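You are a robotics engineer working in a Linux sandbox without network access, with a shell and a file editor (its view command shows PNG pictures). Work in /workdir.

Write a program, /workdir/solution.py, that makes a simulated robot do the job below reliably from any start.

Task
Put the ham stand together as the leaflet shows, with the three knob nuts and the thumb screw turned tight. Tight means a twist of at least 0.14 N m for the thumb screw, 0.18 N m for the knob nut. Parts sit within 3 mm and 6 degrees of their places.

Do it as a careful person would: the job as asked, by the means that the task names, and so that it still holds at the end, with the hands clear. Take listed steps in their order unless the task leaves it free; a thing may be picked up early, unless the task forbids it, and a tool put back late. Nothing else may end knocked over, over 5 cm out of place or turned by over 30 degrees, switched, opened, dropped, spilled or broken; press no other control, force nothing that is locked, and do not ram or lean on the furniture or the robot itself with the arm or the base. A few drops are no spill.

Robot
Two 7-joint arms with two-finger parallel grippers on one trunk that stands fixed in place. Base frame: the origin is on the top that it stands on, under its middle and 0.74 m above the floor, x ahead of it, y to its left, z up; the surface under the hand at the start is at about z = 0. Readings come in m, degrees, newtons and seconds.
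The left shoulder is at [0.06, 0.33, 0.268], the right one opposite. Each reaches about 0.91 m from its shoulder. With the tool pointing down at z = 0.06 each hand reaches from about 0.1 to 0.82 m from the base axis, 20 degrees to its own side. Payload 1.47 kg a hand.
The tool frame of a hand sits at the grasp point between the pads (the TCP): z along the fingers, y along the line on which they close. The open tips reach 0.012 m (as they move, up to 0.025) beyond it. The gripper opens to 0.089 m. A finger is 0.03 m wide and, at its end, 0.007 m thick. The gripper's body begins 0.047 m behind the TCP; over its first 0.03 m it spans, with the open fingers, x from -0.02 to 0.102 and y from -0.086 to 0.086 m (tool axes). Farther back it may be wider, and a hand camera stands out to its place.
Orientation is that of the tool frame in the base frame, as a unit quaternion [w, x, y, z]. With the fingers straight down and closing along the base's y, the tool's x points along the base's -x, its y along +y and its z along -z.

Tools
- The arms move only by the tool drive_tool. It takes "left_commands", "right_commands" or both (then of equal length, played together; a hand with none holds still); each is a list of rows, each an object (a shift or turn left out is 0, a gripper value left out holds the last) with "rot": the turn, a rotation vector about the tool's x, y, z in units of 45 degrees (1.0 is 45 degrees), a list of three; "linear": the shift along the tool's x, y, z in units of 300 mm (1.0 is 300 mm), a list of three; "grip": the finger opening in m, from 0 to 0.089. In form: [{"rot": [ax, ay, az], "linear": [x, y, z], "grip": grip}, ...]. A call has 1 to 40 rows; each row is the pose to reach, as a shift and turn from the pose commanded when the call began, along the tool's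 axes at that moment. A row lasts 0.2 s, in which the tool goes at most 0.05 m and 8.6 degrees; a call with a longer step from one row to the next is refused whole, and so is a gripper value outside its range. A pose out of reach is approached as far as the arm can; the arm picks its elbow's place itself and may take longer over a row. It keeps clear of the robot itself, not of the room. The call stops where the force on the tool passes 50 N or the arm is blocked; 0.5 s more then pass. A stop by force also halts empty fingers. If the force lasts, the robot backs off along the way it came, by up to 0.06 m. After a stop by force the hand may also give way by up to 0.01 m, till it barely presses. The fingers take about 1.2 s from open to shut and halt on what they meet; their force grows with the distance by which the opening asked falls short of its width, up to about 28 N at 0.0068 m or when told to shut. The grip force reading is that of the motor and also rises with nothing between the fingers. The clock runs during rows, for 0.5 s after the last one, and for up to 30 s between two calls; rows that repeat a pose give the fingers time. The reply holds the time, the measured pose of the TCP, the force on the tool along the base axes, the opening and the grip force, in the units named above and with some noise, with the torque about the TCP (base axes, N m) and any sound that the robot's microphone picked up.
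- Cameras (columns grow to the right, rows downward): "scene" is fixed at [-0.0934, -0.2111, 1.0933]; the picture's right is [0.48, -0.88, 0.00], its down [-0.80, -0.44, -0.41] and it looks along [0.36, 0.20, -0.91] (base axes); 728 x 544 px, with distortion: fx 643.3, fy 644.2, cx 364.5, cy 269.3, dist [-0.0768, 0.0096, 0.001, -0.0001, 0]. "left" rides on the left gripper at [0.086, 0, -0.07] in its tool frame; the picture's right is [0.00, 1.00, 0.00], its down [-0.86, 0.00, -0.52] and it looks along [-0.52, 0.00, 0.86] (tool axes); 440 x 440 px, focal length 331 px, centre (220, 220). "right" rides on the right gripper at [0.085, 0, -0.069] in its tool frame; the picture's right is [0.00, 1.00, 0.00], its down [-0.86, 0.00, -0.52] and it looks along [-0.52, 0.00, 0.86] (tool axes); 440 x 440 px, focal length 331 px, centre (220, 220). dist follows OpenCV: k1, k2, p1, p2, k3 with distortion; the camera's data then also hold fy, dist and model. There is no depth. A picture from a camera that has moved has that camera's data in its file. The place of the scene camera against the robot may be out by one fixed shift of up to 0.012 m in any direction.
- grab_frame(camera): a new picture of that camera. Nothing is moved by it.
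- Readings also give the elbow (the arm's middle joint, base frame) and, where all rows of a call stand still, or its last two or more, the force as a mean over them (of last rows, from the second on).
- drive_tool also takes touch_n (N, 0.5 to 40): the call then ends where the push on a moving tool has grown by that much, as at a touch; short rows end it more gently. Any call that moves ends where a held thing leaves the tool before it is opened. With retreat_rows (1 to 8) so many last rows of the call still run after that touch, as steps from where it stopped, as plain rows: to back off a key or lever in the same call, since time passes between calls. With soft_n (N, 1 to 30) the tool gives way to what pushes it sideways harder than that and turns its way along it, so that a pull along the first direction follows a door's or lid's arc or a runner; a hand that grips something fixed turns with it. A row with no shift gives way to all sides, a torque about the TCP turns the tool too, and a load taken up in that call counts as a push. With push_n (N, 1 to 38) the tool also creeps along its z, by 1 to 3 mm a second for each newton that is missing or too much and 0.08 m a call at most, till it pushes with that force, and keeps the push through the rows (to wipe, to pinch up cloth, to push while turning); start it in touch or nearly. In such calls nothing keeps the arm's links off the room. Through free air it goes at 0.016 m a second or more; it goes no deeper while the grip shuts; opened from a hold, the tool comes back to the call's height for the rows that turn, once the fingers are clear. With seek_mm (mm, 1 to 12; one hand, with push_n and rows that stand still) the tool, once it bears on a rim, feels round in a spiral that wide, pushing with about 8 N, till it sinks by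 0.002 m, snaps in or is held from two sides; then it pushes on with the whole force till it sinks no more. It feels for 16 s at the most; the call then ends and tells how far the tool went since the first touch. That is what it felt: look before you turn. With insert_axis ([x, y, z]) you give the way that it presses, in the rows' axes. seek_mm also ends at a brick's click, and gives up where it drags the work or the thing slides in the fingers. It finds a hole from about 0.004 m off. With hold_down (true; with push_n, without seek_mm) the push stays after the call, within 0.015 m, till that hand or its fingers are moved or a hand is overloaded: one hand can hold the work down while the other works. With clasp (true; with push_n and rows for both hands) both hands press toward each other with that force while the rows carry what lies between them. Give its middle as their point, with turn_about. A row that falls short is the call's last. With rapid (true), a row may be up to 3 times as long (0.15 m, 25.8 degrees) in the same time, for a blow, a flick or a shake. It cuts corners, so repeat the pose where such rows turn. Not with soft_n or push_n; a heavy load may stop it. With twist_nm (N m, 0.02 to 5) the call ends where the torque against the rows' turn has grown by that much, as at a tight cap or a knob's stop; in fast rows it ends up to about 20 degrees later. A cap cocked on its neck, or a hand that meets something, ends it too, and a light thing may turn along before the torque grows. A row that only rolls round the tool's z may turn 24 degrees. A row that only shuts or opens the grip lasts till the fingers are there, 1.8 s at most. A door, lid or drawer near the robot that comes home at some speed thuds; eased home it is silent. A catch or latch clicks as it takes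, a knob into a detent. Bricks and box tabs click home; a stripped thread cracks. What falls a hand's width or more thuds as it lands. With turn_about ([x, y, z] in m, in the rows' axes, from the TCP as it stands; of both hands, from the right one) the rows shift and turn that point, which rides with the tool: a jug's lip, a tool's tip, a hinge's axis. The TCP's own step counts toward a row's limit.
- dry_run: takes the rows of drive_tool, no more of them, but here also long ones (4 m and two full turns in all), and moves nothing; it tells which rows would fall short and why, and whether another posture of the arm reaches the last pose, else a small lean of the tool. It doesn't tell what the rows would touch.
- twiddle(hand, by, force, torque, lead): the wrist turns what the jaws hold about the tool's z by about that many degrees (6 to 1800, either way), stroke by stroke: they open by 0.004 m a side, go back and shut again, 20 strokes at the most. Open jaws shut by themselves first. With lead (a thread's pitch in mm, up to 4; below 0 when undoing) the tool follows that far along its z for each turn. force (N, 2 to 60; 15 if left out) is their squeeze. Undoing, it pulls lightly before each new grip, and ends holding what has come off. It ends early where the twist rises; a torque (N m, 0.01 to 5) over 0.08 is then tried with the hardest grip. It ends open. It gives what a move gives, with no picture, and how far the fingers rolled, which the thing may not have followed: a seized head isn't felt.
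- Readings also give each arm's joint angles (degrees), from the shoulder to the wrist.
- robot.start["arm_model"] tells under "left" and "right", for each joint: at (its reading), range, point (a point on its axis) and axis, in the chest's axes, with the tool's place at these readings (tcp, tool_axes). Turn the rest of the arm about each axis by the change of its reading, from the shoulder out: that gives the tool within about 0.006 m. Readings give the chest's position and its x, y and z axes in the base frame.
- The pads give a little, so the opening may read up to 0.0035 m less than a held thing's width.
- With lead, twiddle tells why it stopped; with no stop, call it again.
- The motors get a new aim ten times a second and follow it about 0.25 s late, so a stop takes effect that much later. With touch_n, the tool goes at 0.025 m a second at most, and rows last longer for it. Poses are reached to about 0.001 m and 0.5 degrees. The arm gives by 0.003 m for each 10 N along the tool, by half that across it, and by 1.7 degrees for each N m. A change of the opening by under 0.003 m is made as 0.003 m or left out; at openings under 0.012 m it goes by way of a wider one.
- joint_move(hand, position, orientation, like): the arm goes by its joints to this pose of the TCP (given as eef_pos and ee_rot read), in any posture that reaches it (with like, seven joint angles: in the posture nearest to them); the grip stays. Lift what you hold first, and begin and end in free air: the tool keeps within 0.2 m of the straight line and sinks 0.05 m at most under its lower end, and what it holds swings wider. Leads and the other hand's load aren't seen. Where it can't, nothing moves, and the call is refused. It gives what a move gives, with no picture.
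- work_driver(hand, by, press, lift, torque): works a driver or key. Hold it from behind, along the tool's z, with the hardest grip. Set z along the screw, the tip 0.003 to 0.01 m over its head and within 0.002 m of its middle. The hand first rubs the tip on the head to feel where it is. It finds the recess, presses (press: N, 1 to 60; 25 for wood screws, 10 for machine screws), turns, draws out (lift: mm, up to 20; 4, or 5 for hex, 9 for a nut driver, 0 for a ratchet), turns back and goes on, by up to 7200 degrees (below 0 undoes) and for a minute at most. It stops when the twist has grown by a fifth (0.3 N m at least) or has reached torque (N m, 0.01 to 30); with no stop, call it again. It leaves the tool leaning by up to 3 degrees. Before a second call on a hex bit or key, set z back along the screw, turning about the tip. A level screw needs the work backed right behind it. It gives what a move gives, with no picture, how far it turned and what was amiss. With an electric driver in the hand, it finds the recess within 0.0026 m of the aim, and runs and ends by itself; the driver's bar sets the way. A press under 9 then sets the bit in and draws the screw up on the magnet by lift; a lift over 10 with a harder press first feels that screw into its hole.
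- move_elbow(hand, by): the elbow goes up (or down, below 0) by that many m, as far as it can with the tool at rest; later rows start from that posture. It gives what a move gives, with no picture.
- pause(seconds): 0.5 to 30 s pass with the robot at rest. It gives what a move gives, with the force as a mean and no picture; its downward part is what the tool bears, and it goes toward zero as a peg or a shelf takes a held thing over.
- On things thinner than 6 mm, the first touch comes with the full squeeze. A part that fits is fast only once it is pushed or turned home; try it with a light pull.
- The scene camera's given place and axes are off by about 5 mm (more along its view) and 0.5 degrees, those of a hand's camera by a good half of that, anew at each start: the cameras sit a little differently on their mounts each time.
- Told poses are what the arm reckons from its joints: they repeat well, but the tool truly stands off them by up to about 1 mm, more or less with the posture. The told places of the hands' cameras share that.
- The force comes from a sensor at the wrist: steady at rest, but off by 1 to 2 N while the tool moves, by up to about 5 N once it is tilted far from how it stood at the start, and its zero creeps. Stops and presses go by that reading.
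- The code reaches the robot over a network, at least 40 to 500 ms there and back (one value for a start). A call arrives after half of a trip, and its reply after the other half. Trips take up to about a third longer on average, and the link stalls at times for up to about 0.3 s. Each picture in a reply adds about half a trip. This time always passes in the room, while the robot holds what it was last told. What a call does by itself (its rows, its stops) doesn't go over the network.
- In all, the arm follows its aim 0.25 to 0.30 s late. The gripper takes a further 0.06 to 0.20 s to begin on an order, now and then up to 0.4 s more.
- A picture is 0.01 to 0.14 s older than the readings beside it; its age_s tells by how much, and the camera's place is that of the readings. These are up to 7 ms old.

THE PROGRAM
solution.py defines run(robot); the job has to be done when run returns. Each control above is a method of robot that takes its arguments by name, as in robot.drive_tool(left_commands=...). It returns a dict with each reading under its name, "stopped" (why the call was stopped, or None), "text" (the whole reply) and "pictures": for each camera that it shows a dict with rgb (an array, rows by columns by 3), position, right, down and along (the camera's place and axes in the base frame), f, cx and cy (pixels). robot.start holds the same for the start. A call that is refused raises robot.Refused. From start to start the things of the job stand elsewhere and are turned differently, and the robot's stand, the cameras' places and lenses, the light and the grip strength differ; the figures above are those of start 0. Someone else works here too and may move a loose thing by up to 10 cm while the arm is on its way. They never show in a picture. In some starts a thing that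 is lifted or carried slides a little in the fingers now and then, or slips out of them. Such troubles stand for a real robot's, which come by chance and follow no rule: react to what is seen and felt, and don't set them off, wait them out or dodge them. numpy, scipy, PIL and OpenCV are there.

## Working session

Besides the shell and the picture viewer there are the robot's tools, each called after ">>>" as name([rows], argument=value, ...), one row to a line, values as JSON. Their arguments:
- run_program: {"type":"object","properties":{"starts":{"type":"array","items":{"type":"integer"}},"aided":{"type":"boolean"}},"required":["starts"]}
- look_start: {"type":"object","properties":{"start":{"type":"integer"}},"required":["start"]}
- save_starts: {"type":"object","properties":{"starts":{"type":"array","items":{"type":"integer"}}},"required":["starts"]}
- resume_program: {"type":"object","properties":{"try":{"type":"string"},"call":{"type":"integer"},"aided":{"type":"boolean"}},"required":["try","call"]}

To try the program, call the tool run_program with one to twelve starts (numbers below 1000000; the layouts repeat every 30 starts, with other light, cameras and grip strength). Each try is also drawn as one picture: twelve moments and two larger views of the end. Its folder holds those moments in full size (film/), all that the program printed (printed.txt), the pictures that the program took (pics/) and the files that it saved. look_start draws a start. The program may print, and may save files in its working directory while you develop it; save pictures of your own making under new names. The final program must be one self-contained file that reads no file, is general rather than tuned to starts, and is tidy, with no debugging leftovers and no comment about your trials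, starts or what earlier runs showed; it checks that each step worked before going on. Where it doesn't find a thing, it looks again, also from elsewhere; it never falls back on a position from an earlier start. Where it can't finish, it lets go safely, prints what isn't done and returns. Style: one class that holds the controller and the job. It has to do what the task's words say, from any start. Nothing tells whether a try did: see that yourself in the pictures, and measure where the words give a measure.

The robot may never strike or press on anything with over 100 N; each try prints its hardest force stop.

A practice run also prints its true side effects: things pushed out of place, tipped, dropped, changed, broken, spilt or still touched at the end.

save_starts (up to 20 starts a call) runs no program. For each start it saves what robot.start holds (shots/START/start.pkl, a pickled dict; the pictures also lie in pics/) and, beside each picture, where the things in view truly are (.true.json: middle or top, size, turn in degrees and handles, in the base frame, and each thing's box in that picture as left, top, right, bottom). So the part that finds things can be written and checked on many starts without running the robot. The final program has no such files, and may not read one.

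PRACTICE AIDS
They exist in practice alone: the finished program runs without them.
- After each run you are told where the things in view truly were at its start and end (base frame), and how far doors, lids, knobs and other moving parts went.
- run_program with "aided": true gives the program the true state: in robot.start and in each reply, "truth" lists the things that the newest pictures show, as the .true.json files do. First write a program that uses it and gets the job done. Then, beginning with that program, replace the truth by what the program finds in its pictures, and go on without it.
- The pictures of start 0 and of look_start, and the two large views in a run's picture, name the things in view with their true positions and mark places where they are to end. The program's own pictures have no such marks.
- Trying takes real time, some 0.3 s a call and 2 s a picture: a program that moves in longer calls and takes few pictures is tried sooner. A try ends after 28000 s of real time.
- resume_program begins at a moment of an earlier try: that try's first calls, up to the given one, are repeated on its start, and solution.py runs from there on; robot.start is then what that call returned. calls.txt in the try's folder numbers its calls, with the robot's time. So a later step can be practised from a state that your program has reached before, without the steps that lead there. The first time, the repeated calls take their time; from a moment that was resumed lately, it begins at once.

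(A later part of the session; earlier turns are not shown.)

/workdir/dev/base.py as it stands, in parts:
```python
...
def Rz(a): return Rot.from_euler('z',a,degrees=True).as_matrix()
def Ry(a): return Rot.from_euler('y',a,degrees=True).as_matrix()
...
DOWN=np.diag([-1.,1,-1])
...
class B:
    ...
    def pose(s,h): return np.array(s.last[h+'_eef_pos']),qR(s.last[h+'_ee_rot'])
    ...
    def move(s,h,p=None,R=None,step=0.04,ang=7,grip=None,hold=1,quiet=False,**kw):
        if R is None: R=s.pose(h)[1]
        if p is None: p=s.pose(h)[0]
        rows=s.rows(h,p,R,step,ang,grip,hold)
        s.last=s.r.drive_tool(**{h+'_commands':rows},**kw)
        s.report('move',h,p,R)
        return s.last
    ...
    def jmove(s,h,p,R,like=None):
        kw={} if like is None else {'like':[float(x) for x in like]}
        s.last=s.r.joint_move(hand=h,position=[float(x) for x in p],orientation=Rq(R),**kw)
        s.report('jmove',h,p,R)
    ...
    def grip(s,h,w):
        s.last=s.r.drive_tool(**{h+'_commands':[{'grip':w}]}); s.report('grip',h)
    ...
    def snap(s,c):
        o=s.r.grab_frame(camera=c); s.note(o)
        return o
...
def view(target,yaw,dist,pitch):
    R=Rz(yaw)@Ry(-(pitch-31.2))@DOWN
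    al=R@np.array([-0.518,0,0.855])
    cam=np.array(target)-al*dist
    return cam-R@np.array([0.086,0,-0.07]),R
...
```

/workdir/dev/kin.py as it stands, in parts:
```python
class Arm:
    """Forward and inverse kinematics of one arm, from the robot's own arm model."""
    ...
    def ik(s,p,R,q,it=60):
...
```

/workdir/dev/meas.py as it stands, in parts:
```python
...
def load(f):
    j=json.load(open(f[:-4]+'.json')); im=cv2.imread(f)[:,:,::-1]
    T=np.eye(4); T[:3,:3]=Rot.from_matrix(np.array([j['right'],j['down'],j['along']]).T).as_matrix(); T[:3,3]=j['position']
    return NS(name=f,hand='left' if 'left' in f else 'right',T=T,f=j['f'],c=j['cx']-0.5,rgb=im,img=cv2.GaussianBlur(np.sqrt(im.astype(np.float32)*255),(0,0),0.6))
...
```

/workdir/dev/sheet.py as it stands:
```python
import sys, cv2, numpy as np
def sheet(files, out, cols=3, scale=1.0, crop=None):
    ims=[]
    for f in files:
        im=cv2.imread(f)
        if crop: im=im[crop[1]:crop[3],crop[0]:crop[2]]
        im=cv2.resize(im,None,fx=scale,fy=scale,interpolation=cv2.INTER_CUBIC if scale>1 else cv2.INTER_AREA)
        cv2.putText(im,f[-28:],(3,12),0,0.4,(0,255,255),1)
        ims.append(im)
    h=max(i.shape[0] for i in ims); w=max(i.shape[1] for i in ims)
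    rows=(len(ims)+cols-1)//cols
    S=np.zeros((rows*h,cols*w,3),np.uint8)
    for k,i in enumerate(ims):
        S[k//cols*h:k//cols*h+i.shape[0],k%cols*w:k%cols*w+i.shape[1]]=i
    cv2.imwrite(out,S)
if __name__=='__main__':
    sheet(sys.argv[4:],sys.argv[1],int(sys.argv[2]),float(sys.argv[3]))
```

```bash
cd /workdir; ls runs; grep -H wall runs/009*/printed.txt runs/01*/printed.txt | cut -c1-200
```

```text
003_start0
004_start9
005_start9
006_start9
007_start9
008_start9
009_start23
009_start28
009_start4
009_start7
runs/009_start23/printed.txt:wall begin 1798454155.5897105
runs/009_start23/printed.txt:1 jmove left [0.244  0.6491 0.4513] err [-0.3  0.  -0.5] 0.1 None q [-60.9, -36.4, 0.5, 120.4, 0.7, 72.7, -0.6] F [0.1, 0.4, 0.1] T [-0.07, 0.03, -0.01] w 0.0888 0.1 t 3.5
runs/009_start23/printed.txt:2 jmove right [ 0.2445 -0.0107  0.4513] err [ 0.2  0.2 -0.5] 0.1 None q [58.2, -36.3, 1.0, 120.3, 1.0, 72.8, -1.0] F [-0.7, -0.6, 0.9] T [0.04, -0.07, -0.02] w 0.0888 0.0 
runs/009_start23/printed.txt:5 both left [0.4072 0.4559 0.4523] err [0. 0. 0.] 0.0 None q [-41.2, -37.4, 12.8, 119.7, 12.0, 74.1, -10.3] F [0.1, 0.2, 0.1] T [-0.03, 0.01, -0.02] w 0.0888 0.0 t 9.7 {'w
runs/009_start23/printed.txt:5 both right [ 0.4062 -0.2048  0.4513] err [0. 0. 0.] 0.0 None q [38.6, -37.6, -11.5, 120.2, -10.4, 73.7, 9.1] F [-0.7, -0.2, 0.4] T [0.02, -0.07, -0.01] w 0.0888 0.1 t 9.
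runs/009_start23/printed.txt:8 both left [0.4072 0.2044 0.451 ] err [0. 0. 0.] 0.0 None q [-21.6, -41.7, 23.9, 119.0, 23.7, 78.0, -20.5] F [0.1, 0.3, -0.1] T [-0.03, 0.0, -0.03] w 0.0888 0.1 t 12.1 {'
runs/009_start23/printed.txt:8 both right [ 0.4056 -0.4558  0.4529] err [0. 0. 0.] 0.0 None q [19.0, -41.0, -22.4, 118.9, -22.4, 77.9, 19.3] F [-0.1, 0.2, 0.2] T [-0.03, 0.0, -0.01] w 0.0888 0.0 t 12.
runs/009_start23/printed.txt:11 both left [0.2434 0.0109 0.4525] err [0. 0. 0.] 0.0 None q [-0.4, -48.6, 31.2, 117.7, 35.8, 85.2, -30.9] F [0.2, 0.2, 0.3] T [-0.01, 0.02, -0.03] w 0.0888 0.2 t 14.5 {'
runs/009_start23/printed.txt:11 both right [ 0.2439 -0.6497  0.4506] err [0. 0. 0.] 0.0 None q [-1.8, -47.7, -30.8, 118.0, -34.3, 84.0, 29.7] F [0.3, 0.5, -0.4] T [-0.09, 0.03, -0.03] w 0.0888 0.0 t 1
runs/009_start23/printed.txt:wall end 1798454204.2394383
runs/009_start28/printed.txt:wall begin 1798454155.119872
runs/009_start28/printed.txt:1 jmove left [0.2446 0.6492 0.4517] err [ 0.2  0.3 -0.1] 0.2 None q [-60.7, -36.2, 0.4, 120.1, 0.6, 72.9, -0.4] F [-0.1, -0.1, -0.4] T [0.02, -0.02, 0.0] w 0.0887 0.0 t 4.
runs/009_start28/printed.txt:2 jmove right [ 0.2442 -0.011   0.4519] err [-0.2  0.1  0.1] 0.2 None q [58.0, -36.4, 1.3, 120.3, 1.0, 72.7, -1.0] F [-0.2, 0.1, 0.0] T [-0.02, -0.03, -0.01] w 0.0887 0.2 
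runs/009_start28/printed.txt:5 both left [0.4062 0.4553 0.4514] err [0. 0. 0.] 0.0 None q [-41.2, -37.7, 12.8, 120.0, 12.0, 74.0, -10.1] F [0.1, 0.0, -0.4] T [0.01, -0.01, 0.01] w 0.0887 0.1 t 10.8 {'
runs/009_start28/printed.txt:5 both right [ 0.4063 -0.2054  0.4517] err [0. 0. 0.] 0.0 None q [38.7, -37.4, -11.4, 119.9, -10.6, 74.0, 9.0] F [-0.3, 0.4, -0.2] T [-0.05, -0.06, -0.03] w 0.0887 0.0 t 1
runs/009_start28/printed.txt:8 both left [0.4068 0.204  0.4513] err [0. 0. 0.] 0.0 None q [-21.7, -41.6, 23.9, 118.9, 23.8, 78.2, -20.6] F [0.1, 0.2, -0.3] T [-0.03, 0.0, -0.01] w 0.0887 0.0 t 14.0 {'
runs/009_start28/printed.txt:8 both right [ 0.4065 -0.4555  0.4516] err [0. 0. 0.] 0.0 None q [19.4, -41.0, -22.6, 119.0, -22.5, 77.7, 19.6] F [0.1, 0.4, -0.3] T [-0.06, 0.01, -0.02] w 0.0887 0.2 t 14
runs/009_start28/printed.txt:11 both left [0.2442 0.0112 0.4512] err [0. 0. 0.] 0.0 None q [0.1, -48.4, 31.0, 117.9, 35.5, 84.9, -30.9] F [0.3, 0.3, -0.1] T [-0.05, 0.03, -0.03] w 0.0887 0.1 t 17.8 {'
runs/009_start28/printed.txt:11 both right [ 0.2454 -0.6491  0.4514] err [0. 0. 0.] 0.0 None q [-1.7, -47.4, -30.6, 117.9, -34.2, 84.0, 29.8] F [0.0, 0.6, -0.1] T [-0.08, 0.0, -0.02] w 0.0887 0.1 t 17
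runs/009_start28/printed.txt:wall end 1798454216.2253492
runs/009_start4/printed.txt:wall begin 1798454156.33813
runs/009_start4/printed.txt:1 jmove left [0.2437 0.6493 0.452 ] err [-0.6  0.1  0.2] 0.3 None q [-60.6, -36.4, 0.3, 120.3, 0.4, 72.7, -0.2] F [-0.2, -0.3, 0.3] T [0.04, -0.03, -0.01] w 0.0889 0.1 t 3.
runs/009_start4/printed.txt:2 jmove right [ 0.2439 -0.0108  0.4523] err [-0.4  0.   0.5] 0.2 None q [57.9, -36.3, 1.4, 120.1, 1.2, 72.9, -1.1] F [0.5, 0.6, 0.1] T [-0.08, 0.07, 0.01] w 0.0889 0.1 t 7.
runs/009_start4/printed.txt:5 both left [0.4061 0.4567 0.4519] err [0. 0. 0.] 0.0 None q [-40.9, -37.3, 12.6, 119.6, 11.6, 74.5, -10.5] F [0.5, 0.2, 0.4] T [-0.03, 0.1, 0.0] w 0.0889 0.1 t 10.3 {'wall
runs/009_start4/printed.txt:5 both right [ 0.4063 -0.2045  0.4516] err [0. 0. 0.] 0.0 None q [38.4, -37.1, -11.3, 119.7, -10.3, 74.1, 9.1] F [0.2, 0.8, 0.7] T [-0.11, 0.07, -0.05] w 0.0889 0.0 t 10.3 
runs/009_start4/printed.txt:8 both left [0.4068 0.204  0.4524] err [0. 0. 0.] 0.0 None q [-21.4, -42.0, 23.7, 119.3, 24.0, 77.6, -20.7] F [0.4, 0.0, 0.3] T [0.01, 0.08, -0.01] w 0.0889 0.0 t 12.8 {'wa
runs/009_start4/printed.txt:8 both right [ 0.405  -0.4559  0.452 ] err [0. 0. 0.] 0.0 None q [18.1, -41.2, -21.9, 119.5, -22.1, 77.2, 19.2] F [0.1, 0.9, 0.7] T [-0.07, 0.05, -0.04] w 0.0889 0.0 t 12.8
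runs/009_start4/printed.txt:11 both left [0.2461 0.0097 0.4527] err [0. 0. 0.] 0.0 None q [-0.1, -47.4, 31.2, 117.1, 35.4, 85.1, -30.2] F [-0.1, 0.2, -0.1] T [-0.03, 0.0, 0.01] w 0.0889 0.1 t 16.0 {'w
runs/009_start4/printed.txt:11 both right [ 0.2447 -0.649   0.451 ] err [0. 0. 0.] 0.0 None q [-1.8, -47.5, -30.5, 117.9, -34.4, 84.2, 29.8] F [-0.3, 0.0, 0.3] T [0.03, -0.03, 0.02] w 0.0889 0.0 t 16.
runs/009_start4/printed.txt:wall end 1798454212.549598
runs/009_start7/printed.txt:wall begin 1798454156.6778147
runs/009_start7/printed.txt:1 jmove left [0.2443 0.6497 0.4516] err [ 0.   0.4 -0.2] 0.2 None q [-60.7, -36.2, 0.4, 120.2, 0.4, 72.8, -0.6] F [-0.3, 0.0, -0.1] T [0.0, -0.03, -0.01] w 0.0889 0.1 t 3.2
runs/009_start7/printed.txt:2 jmove right [ 0.2441 -0.0112  0.4517] err [-0.2 -0.5 -0.1] 0.2 None q [58.2, -36.4, 1.1, 120.3, 1.0, 72.8, -1.1] F [0.2, 0.1, 0.0] T [-0.02, 0.02, 0.01] w 0.0889 0.1 t 7.
runs/009_start7/printed.txt:5 both left [0.4062 0.4561 0.4514] err [0. 0. 0.] 0.0 None q [-41.0, -37.7, 12.7, 120.0, 11.8, 74.0, -10.1] F [-0.3, 0.0, 0.0] T [0.01, -0.03, -0.02] w 0.0889 0.1 t 12.1 {'
runs/009_start7/printed.txt:5 both right [ 0.4055 -0.204   0.4518] err [0. 0. 0.] 0.0 None q [38.5, -37.2, -11.2, 119.8, -10.4, 74.2, 9.2] F [0.2, 0.5, -0.2] T [-0.07, 0.02, -0.02] w 0.0889 0.1 t 12.1
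runs/009_start7/printed.txt:8 both left [0.4057 0.2037 0.452 ] err [0. 0. 0.] 0.0 None q [-21.8, -41.9, 23.9, 119.0, 24.0, 78.3, -20.7] F [-0.3, 0.2, 0.1] T [-0.02, -0.03, -0.04] w 0.0889 0.1 t 16.0 {
runs/009_start7/printed.txt:8 both right [ 0.4058 -0.456   0.4522] err [0. 0. 0.] 0.0 None q [19.0, -41.2, -22.5, 119.2, -22.4, 77.5, 19.7] F [0.1, 0.4, 0.0] T [-0.06, 0.0, -0.03] w 0.0889 0.1 t 16.0 
runs/009_start7/printed.txt:11 both left [0.2447 0.0114 0.4516] err [0. 0. 0.] 0.0 None q [-0.7, -48.4, 31.2, 117.6, 35.9, 85.4, -31.4] F [0.0, 0.2, 0.2] T [0.0, 0.01, -0.04] w 0.0889 0.0 t 21.1 {'wal
runs/009_start7/printed.txt:11 both right [ 0.2447 -0.6493  0.4509] err [0. 0. 0.] 0.0 None q [-1.7, -48.0, -30.6, 118.3, -34.6, 83.7, 29.6] F [-0.1, 0.3, 0.2] T [-0.03, -0.02, -0.01] w 0.0889 0.0 t 2
runs/009_start7/printed.txt:wall end 1798454229.469731grep: runs/01*/printed.txt: No such file or directory
```

```bash
cd /workdir && python3 dev/sheet.py tmp/a.png 4 0.85 runs/009_start23/pics/0{03,06,09,12}_left.png runs/009_start23/pics/0{04,07,10,13}_right.png runs/009_start28/pics/0{03,06,09,12}_left.png runs/009_start28/pics/0{04,07,10,13}_right.png
```

```text
[ WARN:0@0.009] global loadsave.cpp:275 findDecoder imread_('runs/009_start23/pics/003_left.png'): can't open/read file: check file path/integrity
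Traceback (most recent call last):
  File "/workdir/dev/sheet.py", line 17, in <module>
    sheet(sys.argv[4:],sys.argv[1],int(sys.argv[2]),float(sys.argv[3]))
    ~~~~~^^^^^^^^^^^^^^^^^^^^^^^^^^^^^^^^^^^^^^^^^^^^^^^^^^^^^^^^^^^^^^
  File "/workdir/dev/sheet.py", line 7, in sheet
    im=cv2.resize(im,None,fx=scale,fy=scale,interpolation=cv2.INTER_CUBIC if scale>1 else cv2.INTER_AREA)
cv2.error: OpenCV(4.12.0) /io/opencv/modules/imgproc/src/resize.cpp:4208: error: (-215:Assertion failed) !ssize.empty() in function 'resize'
```

View /workdir/tmp/a.png

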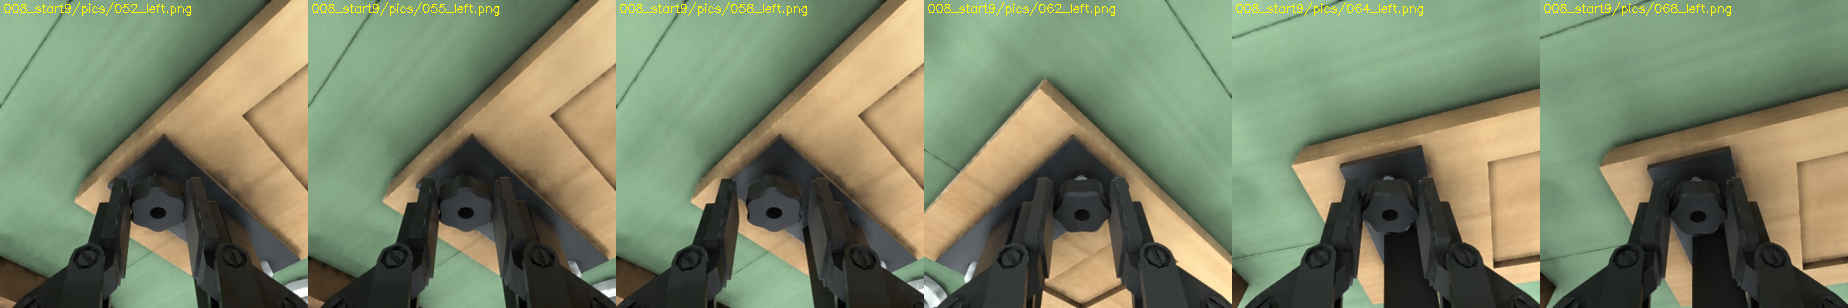

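```bash
cd /workdir && ls runs/009_start23/pics/*.png; python3 dev/sheet.py tmp/a.png 4 0.85 $(for s in 23 28; do ls runs/009_start$s/pics/*left.png | tail -4;  ls runs/009_start$s/pics/*right.png | tail -4; done)
```

```text
runs/009_start23/pics/000_left.png
runs/009_start23/pics/000_right.png
runs/009_start23/pics/000_scene.png
runs/009_start23/pics/004_left.png
runs/009_start23/pics/005_right.png
runs/009_start23/pics/007_left.png
runs/009_start23/pics/008_right.png
runs/009_start23/pics/010_left.png
runs/009_start23/pics/011_right.png
runs/009_start23/pics/014_left.png
runs/009_start23/pics/015_right.png
runs/009_start23/pics/016_scene.png
```

View /workdir/tmp/a.png

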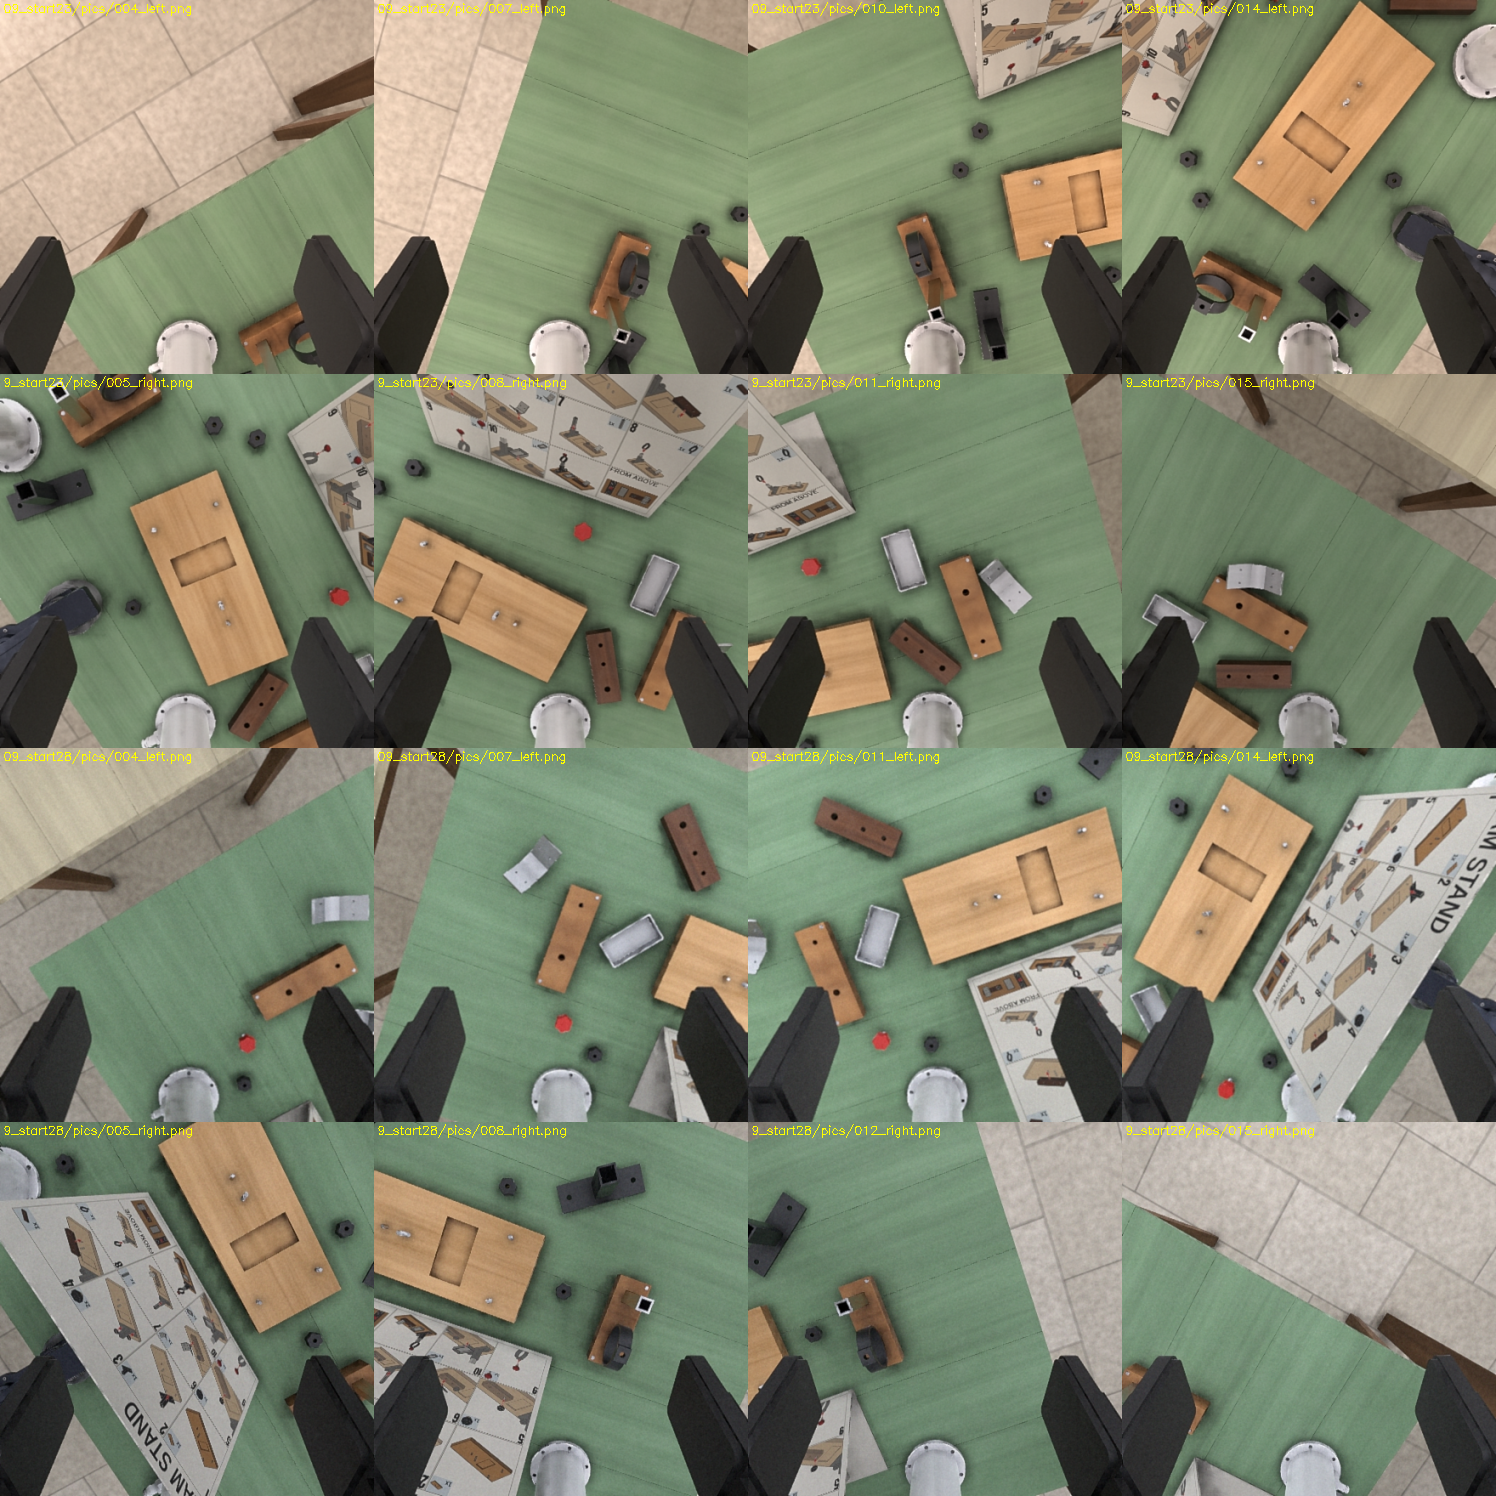

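```bash
cd /workdir && tail -3 runs/008_start9/printed.txt | cut -c1-250; cat > dev/e7.py <<'EOF'
def main(b):
    h='left'
    def drive(rows,what,**k):
        b.last=b.r.drive_tool(left_commands=rows,**k); L=b.last; p,R=b.pose(h)
        print(what,p.round(4),'yaw %.1f'%math.degrees(math.atan2(R[1,0],R[0,0])),L['stopped'],'F',L['left_contact_force'],'T',L['left_torque'],L['left_width'],L['time_s'],L['wall'],[k for k in L if 'sound' in k or 'hear' in k])
    def row(a,z,g=None):
        r={'rot':[0,0,a/45],'linear':[0,0,z/0.3]}
        if g is not None: r['grip']=g
        return r
    def nut():
        o=b.r.grab_frame(camera=h); print('   ',[(t['centre'],t['yaw'],t['tilt'],t['foot_top_z']) for t in o['truth'] if 'nut' in t['name'] or 'board' in t['name']])
    nut()
    for k in range(8):
        rows=[]; z=0
        for c in range(4):
            for j in range(1,5): rows.append(row(22.5*j,z+0.0003*j/4))
            z+=0.0003
            rows.append(row(90,z,0.039))
            for j in range(3,-1,-1): rows.append(row(22.5*j,z))
            rows.append(row(0,z,0.02))
        drive(rows,'turn',twist_nm=0.25); nut()
        if b.last['stopped']: print(b.last['text'][-900:]); break
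    b.last=b.r.pause(seconds=0.5); print(b.last['left_torque'])
    for t in (0.3,0.4):
        drive([row(2*j,0) for j in range(1,11)],'more',twist_nm=0.1); nut()
EOF
cat dev/base.py dev/e7.py | sed "s/if n in('dry_run','grab_frame'): print.*/pass/" > solution.py
```

```text
   16 grab_frame 1.9
([0.338, 0.305, 0.048], -15.0, 0, [0.038, 0.057])
17 regrip left [0.3392 0.3057 0.0674] err [0. 0. 0.] 0.0 None q [-2.8, -19.0, 8.9, 166.4, 5.6, 32.3, 46.1] F [-1.6, 2.1, 0.1] T [0.01, 0.04, 0.01] w 0.0313 28.1 t 59.8 {'wall': 9.7}
```

>>> resume_program(try="008_start9", call=54, aided=true)

```text
start 9: the program ran to its end; ended at 143 s after 18 calls; force stops 0; side effects: ham nut1 is still touched; picture: runs/010_start9/film.png
truly, at the start (base frame, m): ham stand board middle [0.278, 0.17, 0.029], turned -90.0 degrees; column middle [0.472, 0.442, 0.043], turned 129.0 degrees; square arm middle [0.255, 0.525, 0.067], turned -90.0 degrees; hoop middle [0.34, 0.525, 0.063], turned -90.0 degrees; cradle block middle [0.208, -0.159, 0.01], turned 179.0 degrees; swivel cradle middle [0.44, -0.248, 0.031], turned 113.0 degrees; drip dish middle [0.458, -0.081, 0.012], turned 161.0 degrees; knob nut middle [0.126, 0.152, 0.01], turned 79.0 degrees; knob nut middle [0.451, 0.166, 0.01], turned -171.0 degrees; knob nut middle [0.444, 0.06, 0.01], turned 162.0 degrees; thumb screw middle [0.104, -0.038, 0.019], turned -78.0 degrees; leaflet middle [0.65, 0.103, 0.133], turned -87.0 degrees
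truly, at the end (base frame, m): ham stand board middle [0.278, 0.171, 0.029], turned -90.0 degrees; column middle [0.279, 0.306, 0.069], turned 90.0 degrees; hoop middle [0.34, 0.525, 0.063], turned -90.0 degrees; cradle block middle [0.208, -0.159, 0.01], turned 179.0 degrees; swivel cradle middle [0.44, -0.248, 0.031], turned 113.0 degrees; drip dish middle [0.458, -0.081, 0.012], turned 161.0 degrees; knob nut middle [0.126, 0.152, 0.01], turned 79.0 degrees; knob nut middle [0.338, 0.305, 0.04], turned 105.0 degrees; knob nut middle [0.517, 0.126, 0.01], turned 162.0 degrees; thumb screw middle [0.104, -0.038, 0.019], turned -78.0 degrees; leaflet middle [0.65, 0.103, 0.133], turned -87.0 degrees
 0.043], 36.0, 0, [0.033, 0.052]), ([0.517, 0.126, 0.01], 162.0, 0, [0.0, 0.019])]
turn [0.339  0.306  0.0613] yaw 44.9 None F [-1.8, 2.0, 0.4] T [0.0, -0.02, 0.02] 0.0313 128.9 60.2 []
    [([0.278, 0.171, 0.029], -90.0, 0, [0.0, 0.058]), ([0.126, 0.152, 0.01], 79.0, 0, [0.0, 0.019]), ([0.338, 0.305, 0.041], 46.0, 0, [0.032, 0.051]), ([0.517, 0.126, 0.01], 162.0, 0, [0.0, 0.019])]
turn [0.3398 0.3056 0.0602] yaw 0.9 stopped in row 34 (left hand): the torque grew by the amount asked; the commanded pose is now the measured one F [0.5, 0.6, 0.0] T [0.19, -0.02, -0.06] 0.0304 139.8 49.9 []
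    [([0.278, 0.171, 0.029], -90.0, 0, [0.0, 0.058]), ([0.126, 0.152, 0.01], 79.0, 0, [0.0, 0.019]), ([0.338, 0.305, 0.04], 105.0, 0, [0.031, 0.05]), ([0.517, 0.126, 0.01], 162.0, 0, [0.0, 0.019])]
time_s: 139.8
left_eef_pos: [0.3398, 0.3056, 0.0602]
left_ee_rot: [0.0, 1.0, 0.008, -0.001]
left_contact_force: [0.5, 0.6, 0.0]
left_torque: [0.19, -0.02, -0.06]
left_width: 0.0304
left_gripper_force: 27.6
left_joint angles: [2.4, -16.9, 3.0, 166.5, 1.7, 30.4, 4.8]
left_elbow: [0.0252, 0.3291, 0.5641]
right_eef_pos: [0.2996, -0.35, 0.3296]
right_ee_rot: [0.0, 0.0, 1.0, 0.0]
right_contact_force: [0.4, 0.1, 0.1]
right_torque: [-0.02, 0.06, 0.0]
right_width: 0.0887
right_gripper_force: 0.1
right_joint angles: [29.5, -51.8, -20.2, 137.6, -15.8, 92.4, -164.0]
right_elbow: [-0.105, -0.444, 0.488]
left joints allow a turn about the tool's z of: [230.0, -210.0]
chest position: [0.0001, -0.0, 0.2678]
chest axes: [[1.0, 0.0, 0.0], [0.0, 1.0, 0.0], [0.0, 0.0, 1.0]]
stopped in row 34 (left hand): the torque grew by the amount asked; the commanded pose is now the measured one
[0.01, 0.02, -0.21]
more [0.3395 0.3056 0.0602] yaw 0.2 stopped in row 2 (left hand): the torque grew by the amount asked; the commanded pose is now the measured one F [0.6, 0.4, 0.5] T [-0.21, -0.04, -0.36] 0.0304 141.9 6.7 []
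    [([0.278, 0.171, 0.029], -90.0, 0, [0.0, 0.058]), ([0.126, 0.152, 0.01], 79.0, 0, [0.0, 0.019]), ([0.338, 0.305, 0.04], 105.0, 0, [0.031, 0.05]), ([0.517, 0.126, 0.01], 162.0, 0, [0.0, 0.019])]
more [0.3397 0.3056 0.0602] yaw -0.1 stopped in row 2 (left hand): the torque grew by the amount asked; the commanded pose is now the measured one F [0.0, 0.6, 0.3] T [-0.14, -0.07, -0.3] 0.0304 143.0 6.4 []
    [([0.278, 0.171, 0.029], -90.0, 0, [0.0, 0.058]), ([0.126, 0.152, 0.01], 79.0, 0, [0.0, 0.019]), ([0.338, 0.305, 0.04], 105.0, 0, [0.031, 0.05]), ([0.517, 0.126, 0.01], 162.0, 0, [0.0, 0.019])]
```

```bash
cd /workdir && cut -c1-260 runs/010_start9/printed.txt | head -14; python3 dev/sheet.py tmp/a.png 5 0.8 runs/010_start9/pics/*left.png; ls runs/010_start9 runs/010_start9/film
```

```text
    [([0.278, 0.171, 0.029], -90.0, 0, [0.0, 0.058]), ([0.126, 0.152, 0.01], 79.0, 0, [0.0, 0.019]), ([0.338, 0.305, 0.048], -15.0, 0, [0.038, 0.057]), ([0.517, 0.126, 0.01], 162.0, 0, [0.0, 0.019])]
turn [0.3393 0.306  0.066 ] yaw 45.2 None F [-2.1, 2.2, 0.5] T [-0.04, 0.01, 0.02] 0.0307 73.1 42.2 []
    [([0.278, 0.171, 0.029], -90.0, 0, [0.0, 0.058]), ([0.126, 0.152, 0.01], 79.0, 0, [0.0, 0.019]), ([0.338, 0.305, 0.046], 4.0, 0, [0.037, 0.056]), ([0.517, 0.126, 0.01], 162.0, 0, [0.0, 0.019])]
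turn [0.3393 0.3059 0.0647] yaw 44.8 None F [-1.2, 1.9, 0.0] T [-0.02, 0.04, 0.03] 0.0313 87.1 41.3 []
    [([0.278, 0.171, 0.029], -90.0, 0, [0.0, 0.058]), ([0.126, 0.152, 0.01], 79.0, 0, [0.0, 0.019]), ([0.338, 0.305, 0.045], 13.0, 0, [0.036, 0.055]), ([0.517, 0.126, 0.01], 162.0, 0, [0.0, 0.019])]
turn [0.3393 0.3056 0.0635] yaw 45.2 None F [-1.5, 1.3, 0.3] T [0.02, 0.02, 0.01] 0.0307 100.6 38.6 []
    [([0.278, 0.171, 0.029], -90.0, 0, [0.0, 0.058]), ([0.126, 0.152, 0.01], 79.0, 0, [0.0, 0.019]), ([0.338, 0.305, 0.044], 24.0, 0, [0.034, 0.053]), ([0.517, 0.126, 0.01], 162.0, 0, [0.0, 0.019])]
turn [0.3393 0.3058 0.0621] yaw 45.2 None F [-1.5, 2.3, 0.2] T [0.0, 0.03, 0.02] 0.0307 115.0 59.9 []
    [([0.278, 0.171, 0.029], -90.0, 0, [0.0, 0.058]), ([0.126, 0.152, 0.01], 79.0, 0, [0.0, 0.019]), ([0.339, 0.305, 0.043], 36.0, 0, [0.033, 0.052]), ([0.517, 0.126, 0.01], 162.0, 0, [0.0, 0.019])]
turn [0.339  0.306  0.0613] yaw 44.9 None F [-1.8, 2.0, 0.4] T [0.0, -0.02, 0.02] 0.0313 128.9 60.2 []
    [([0.278, 0.171, 0.029], -90.0, 0, [0.0, 0.058]), ([0.126, 0.152, 0.01], 79.0, 0, [0.0, 0.019]), ([0.338, 0.305, 0.041], 46.0, 0, [0.032, 0.051]), ([0.517, 0.126, 0.01], 162.0, 0, [0.0, 0.019])]
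turn [0.3398 0.3056 0.0602] yaw 0.9 stopped in row 34 (left hand): the torque grew by the amount asked; the commanded pose is now the measured one F [0.5, 0.6, 0.0] T [0.19, -0.02, -0.06] 0.0304 139.8 49.9 []
    [([0.278, 0.171, 0.029], -90.0, 0, [0.0, 0.058]), ([0.126, 0.152, 0.01], 79.0, 0, [0.0, 0.019]), ([0.338, 0.305, 0.04], 105.0, 0, [0.031, 0.05]), ([0.517, 0.126, 0.01], 162.0, 0, [0.0, 0.019])]
time_s: 139.8
runs/010_start9:
calls.txt
film
film.png
log.pkl
pics
printed.txt
solution.py

runs/010_start9/film:
00_41s.png
01_46s.png
02_51s.png
03_57s.png
04_73s.png
05_87s.png
06_87s.png
07_101s.png
08_115s.png
09_129s.png
10_140s.png
11_143s.png
```

View /workdir/tmp/a.png

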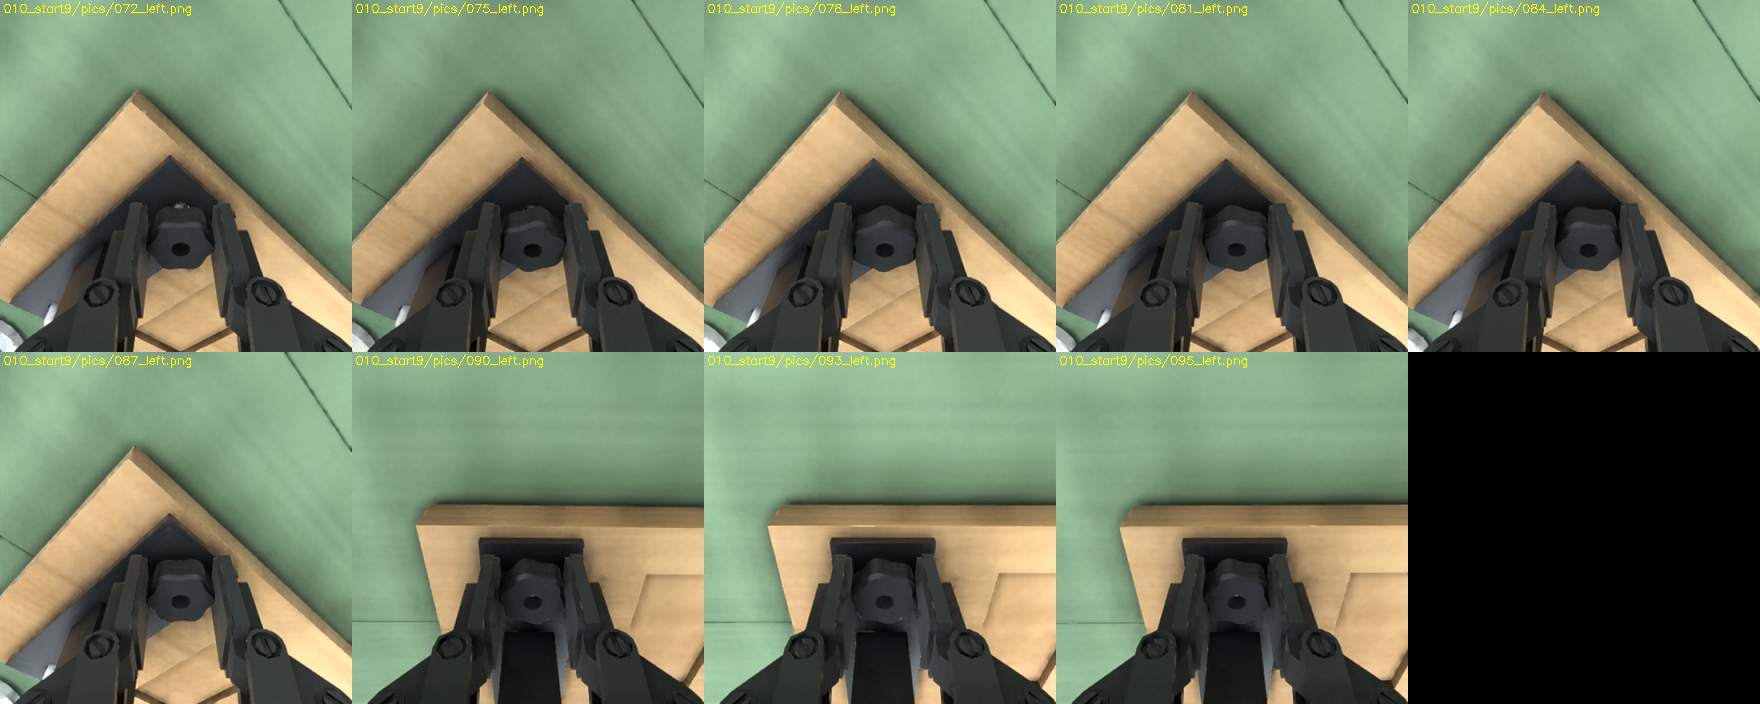

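```bash
cd /workdir && python3 - <<'EOF'
import json
for k in range(30):
    j=json.load(open(f'shots/{k}/pics/000_scene.json')); print(k,[round(x,2) for x in j['position']],[round(x,2) for x in j['along']],end=' | ')
EOF
python3 dev/sheet.py tmp/a.png 2 1 runs/009_start{4,7,23,28}/pics/*_scene.png -- 2>/dev/null; python3 dev/sheet.py tmp/a.png 2 1 $(for s in 4 7 23 28; do ls runs/009_start$s/pics/*_scene.png | tail -1; done)
```

```text
0 [-0.09, -0.21, 1.09] [0.36, 0.2, -0.91] | 1 [-0.3, -1.22, 1.58] [0.31, 0.46, -0.83] | 2 [0.09, -0.78, 0.65] [0.34, 0.76, -0.56] | 3 [0.01, 1.0, 0.37] [0.24, -0.92, -0.3] | 4 [-0.05, 0.94, 0.35] [0.4, -0.89, -0.23] | 5 [-0.02, 0.51, 1.1] [0.18, -0.24, -0.95] | 6 [-0.03, -0.26, 0.92] [0.3, 0.44, -0.85] | 7 [-0.46, 1.15, 0.9] [0.47, -0.68, -0.57] | 8 [0.19, 0.76, 0.76] [0.09, -0.69, -0.72] | 9 [0.04, -0.02, 1.07] [0.25, 0.15, -0.96] | 10 [-0.04, -0.04, 1.1] [0.34, 0.04, -0.94] | 11 [-0.05, -0.05, 1.12] [0.29, 0.07, -0.95] | 12 [0.04, 1.03, 0.35] [0.3, -0.93, -0.23] | 13 [-0.04, 0.15, 1.16] [0.32, -0.0, -0.95] | 14 [0.09, -0.96, 0.35] [0.35, 0.91, -0.24] | 15 [0.12, 1.0, 0.52] [0.14, -0.87, -0.48] | 16 [-0.26, 0.28, 0.76] [0.56, -0.52, -0.64] | 17 [-0.01, -0.27, 1.11] [0.29, 0.17, -0.94] | 18 [-0.08, -0.2, 0.95] [0.3, 0.31, -0.9] | 19 [-0.02, -0.02, 1.09] [0.27, 0.01, -0.96] | 20 [0.02, -0.01, 1.08] [0.3, 0.15, -0.94] | 21 [0.19, 0.85, 0.75] [0.05, -0.71, -0.7] | 22 [-0.12, -0.18, 1.37] [0.31, 0.19, -0.93] | 23 [-0.2, 0.26, 0.93] [0.47, -0.3, -0.83] | 24 [0.05, -0.04, 1.11] [0.28, 0.05, -0.96] | 25 [0.08, 0.96, 0.82] [0.28, -0.64, -0.71] | 26 [0.1, 0.49, 1.11] [0.17, -0.2, -0.97] | 27 [0.06, -0.04, 1.11] [0.18, 0.14, -0.97] | 28 [0.83, -0.6, 0.68] [-0.4, 0.64, -0.65] | 29 [0.01, -0.02, 1.13] [0.22, 0.09, -0.97] | 
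```

View /workdir/tmp/a.png

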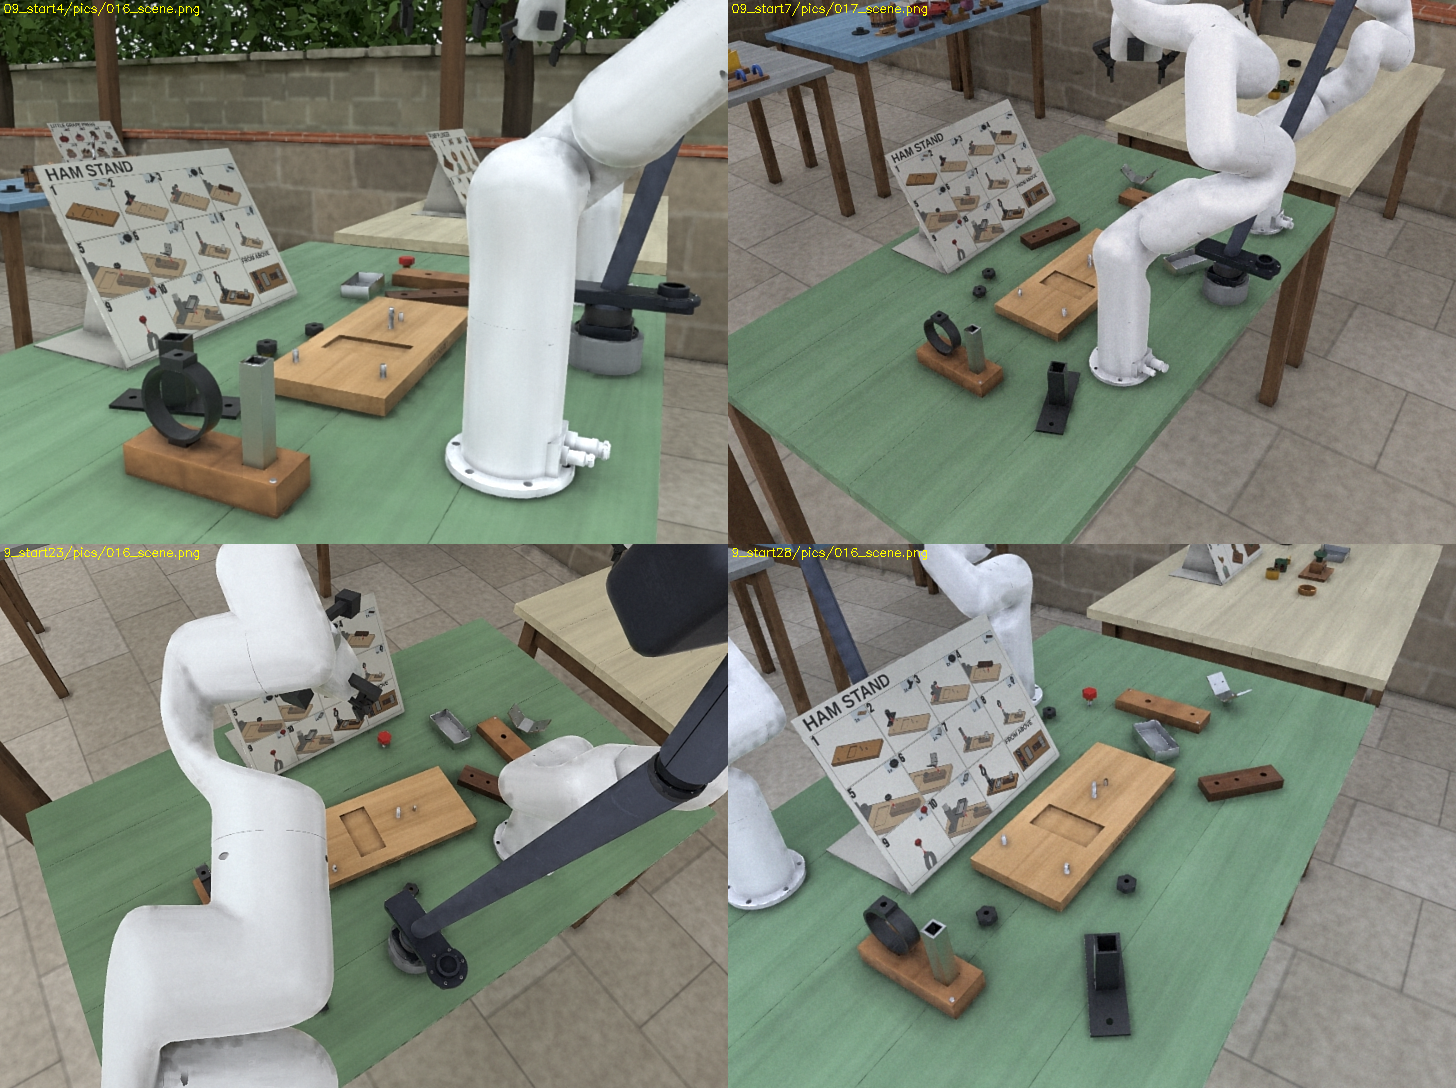

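```bash
cd /workdir && cat > dev/e6.py <<'EOF'
def survey_pose(arm,th,r=0.42,z=0.55,tilt=8):
    c=arm.point[0]; cam=np.array([c[0]+r*math.cos(math.radians(th)),c[1]+r*math.sin(math.radians(th)),z])
    R=Rz(th+180)@Ry(31.2-tilt)@DOWN
    return cam-R@np.array([0.086,0,-0.07]),R
def main(b):
    b.report=lambda *a: None
    st=b.r.start; arms={h:Arm(st['arm_model'][h],np.array(st['chest position'])) for h in('left','right')}
    TH={'left':[45,10,-25,-60],'right':[60,25,-10,-45]}
    def jm(h,p,R,th,j7=0):
        q=arms[h].ik(np.array(p),R,np.radians([th*arms[h].axis[0,2],-20,0,100,0,90,j7])); b.jmove(h,p,R,np.degrees(q))
    for h in('left','right'):
        th=TH[h][0]; p,R=survey_pose(arms[h],th); jm(h,p,R,th)
    for k in range(4):
        if k:
            rows={}
            for h in('left','right'):
                p0,R0=b.pose(h); rows[h+'_commands']=[]
                for j in range(1,7):
                    p,R=survey_pose(arms[h],TH[h][k-1]+(TH[h][k]-TH[h][k-1])*min(j,5)/5)
                    rows[h+'_commands'].append({'rot':(Rot.from_matrix(R0.T@R).as_rotvec(degrees=True)/45).tolist(),'linear':(R0.T@(p-p0)/0.3).tolist()})
            b.last=b.r.drive_tool(**rows)
        b.snap('left'); b.snap('right')
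    if abs(st['left_eef_pos'][0]-0.3678)<0.001 and abs(st['left_eef_pos'][1]-0.1331)<0.001:
        P=[0.4,0.15,0.33]
        jm('left',P,Rz(-90)@DOWN,-28,110)
        p,R=view([0.4,0.15,0.39],90,0.33,85); jm('right',p,R,20,-100)
        for yaw in (-90,-180,-270):
            b.move('left',P,Rz(yaw)@DOWN)
            for w in (0.089,0.031):
                b.grip('left',w); b.snap('right')
EOF
cat dev/base.py dev/kin.py dev/e6.py | sed "s/if n in('dry_run','grab_frame'): print.*/pass/" > solution.py
```

```text
(no output)
```

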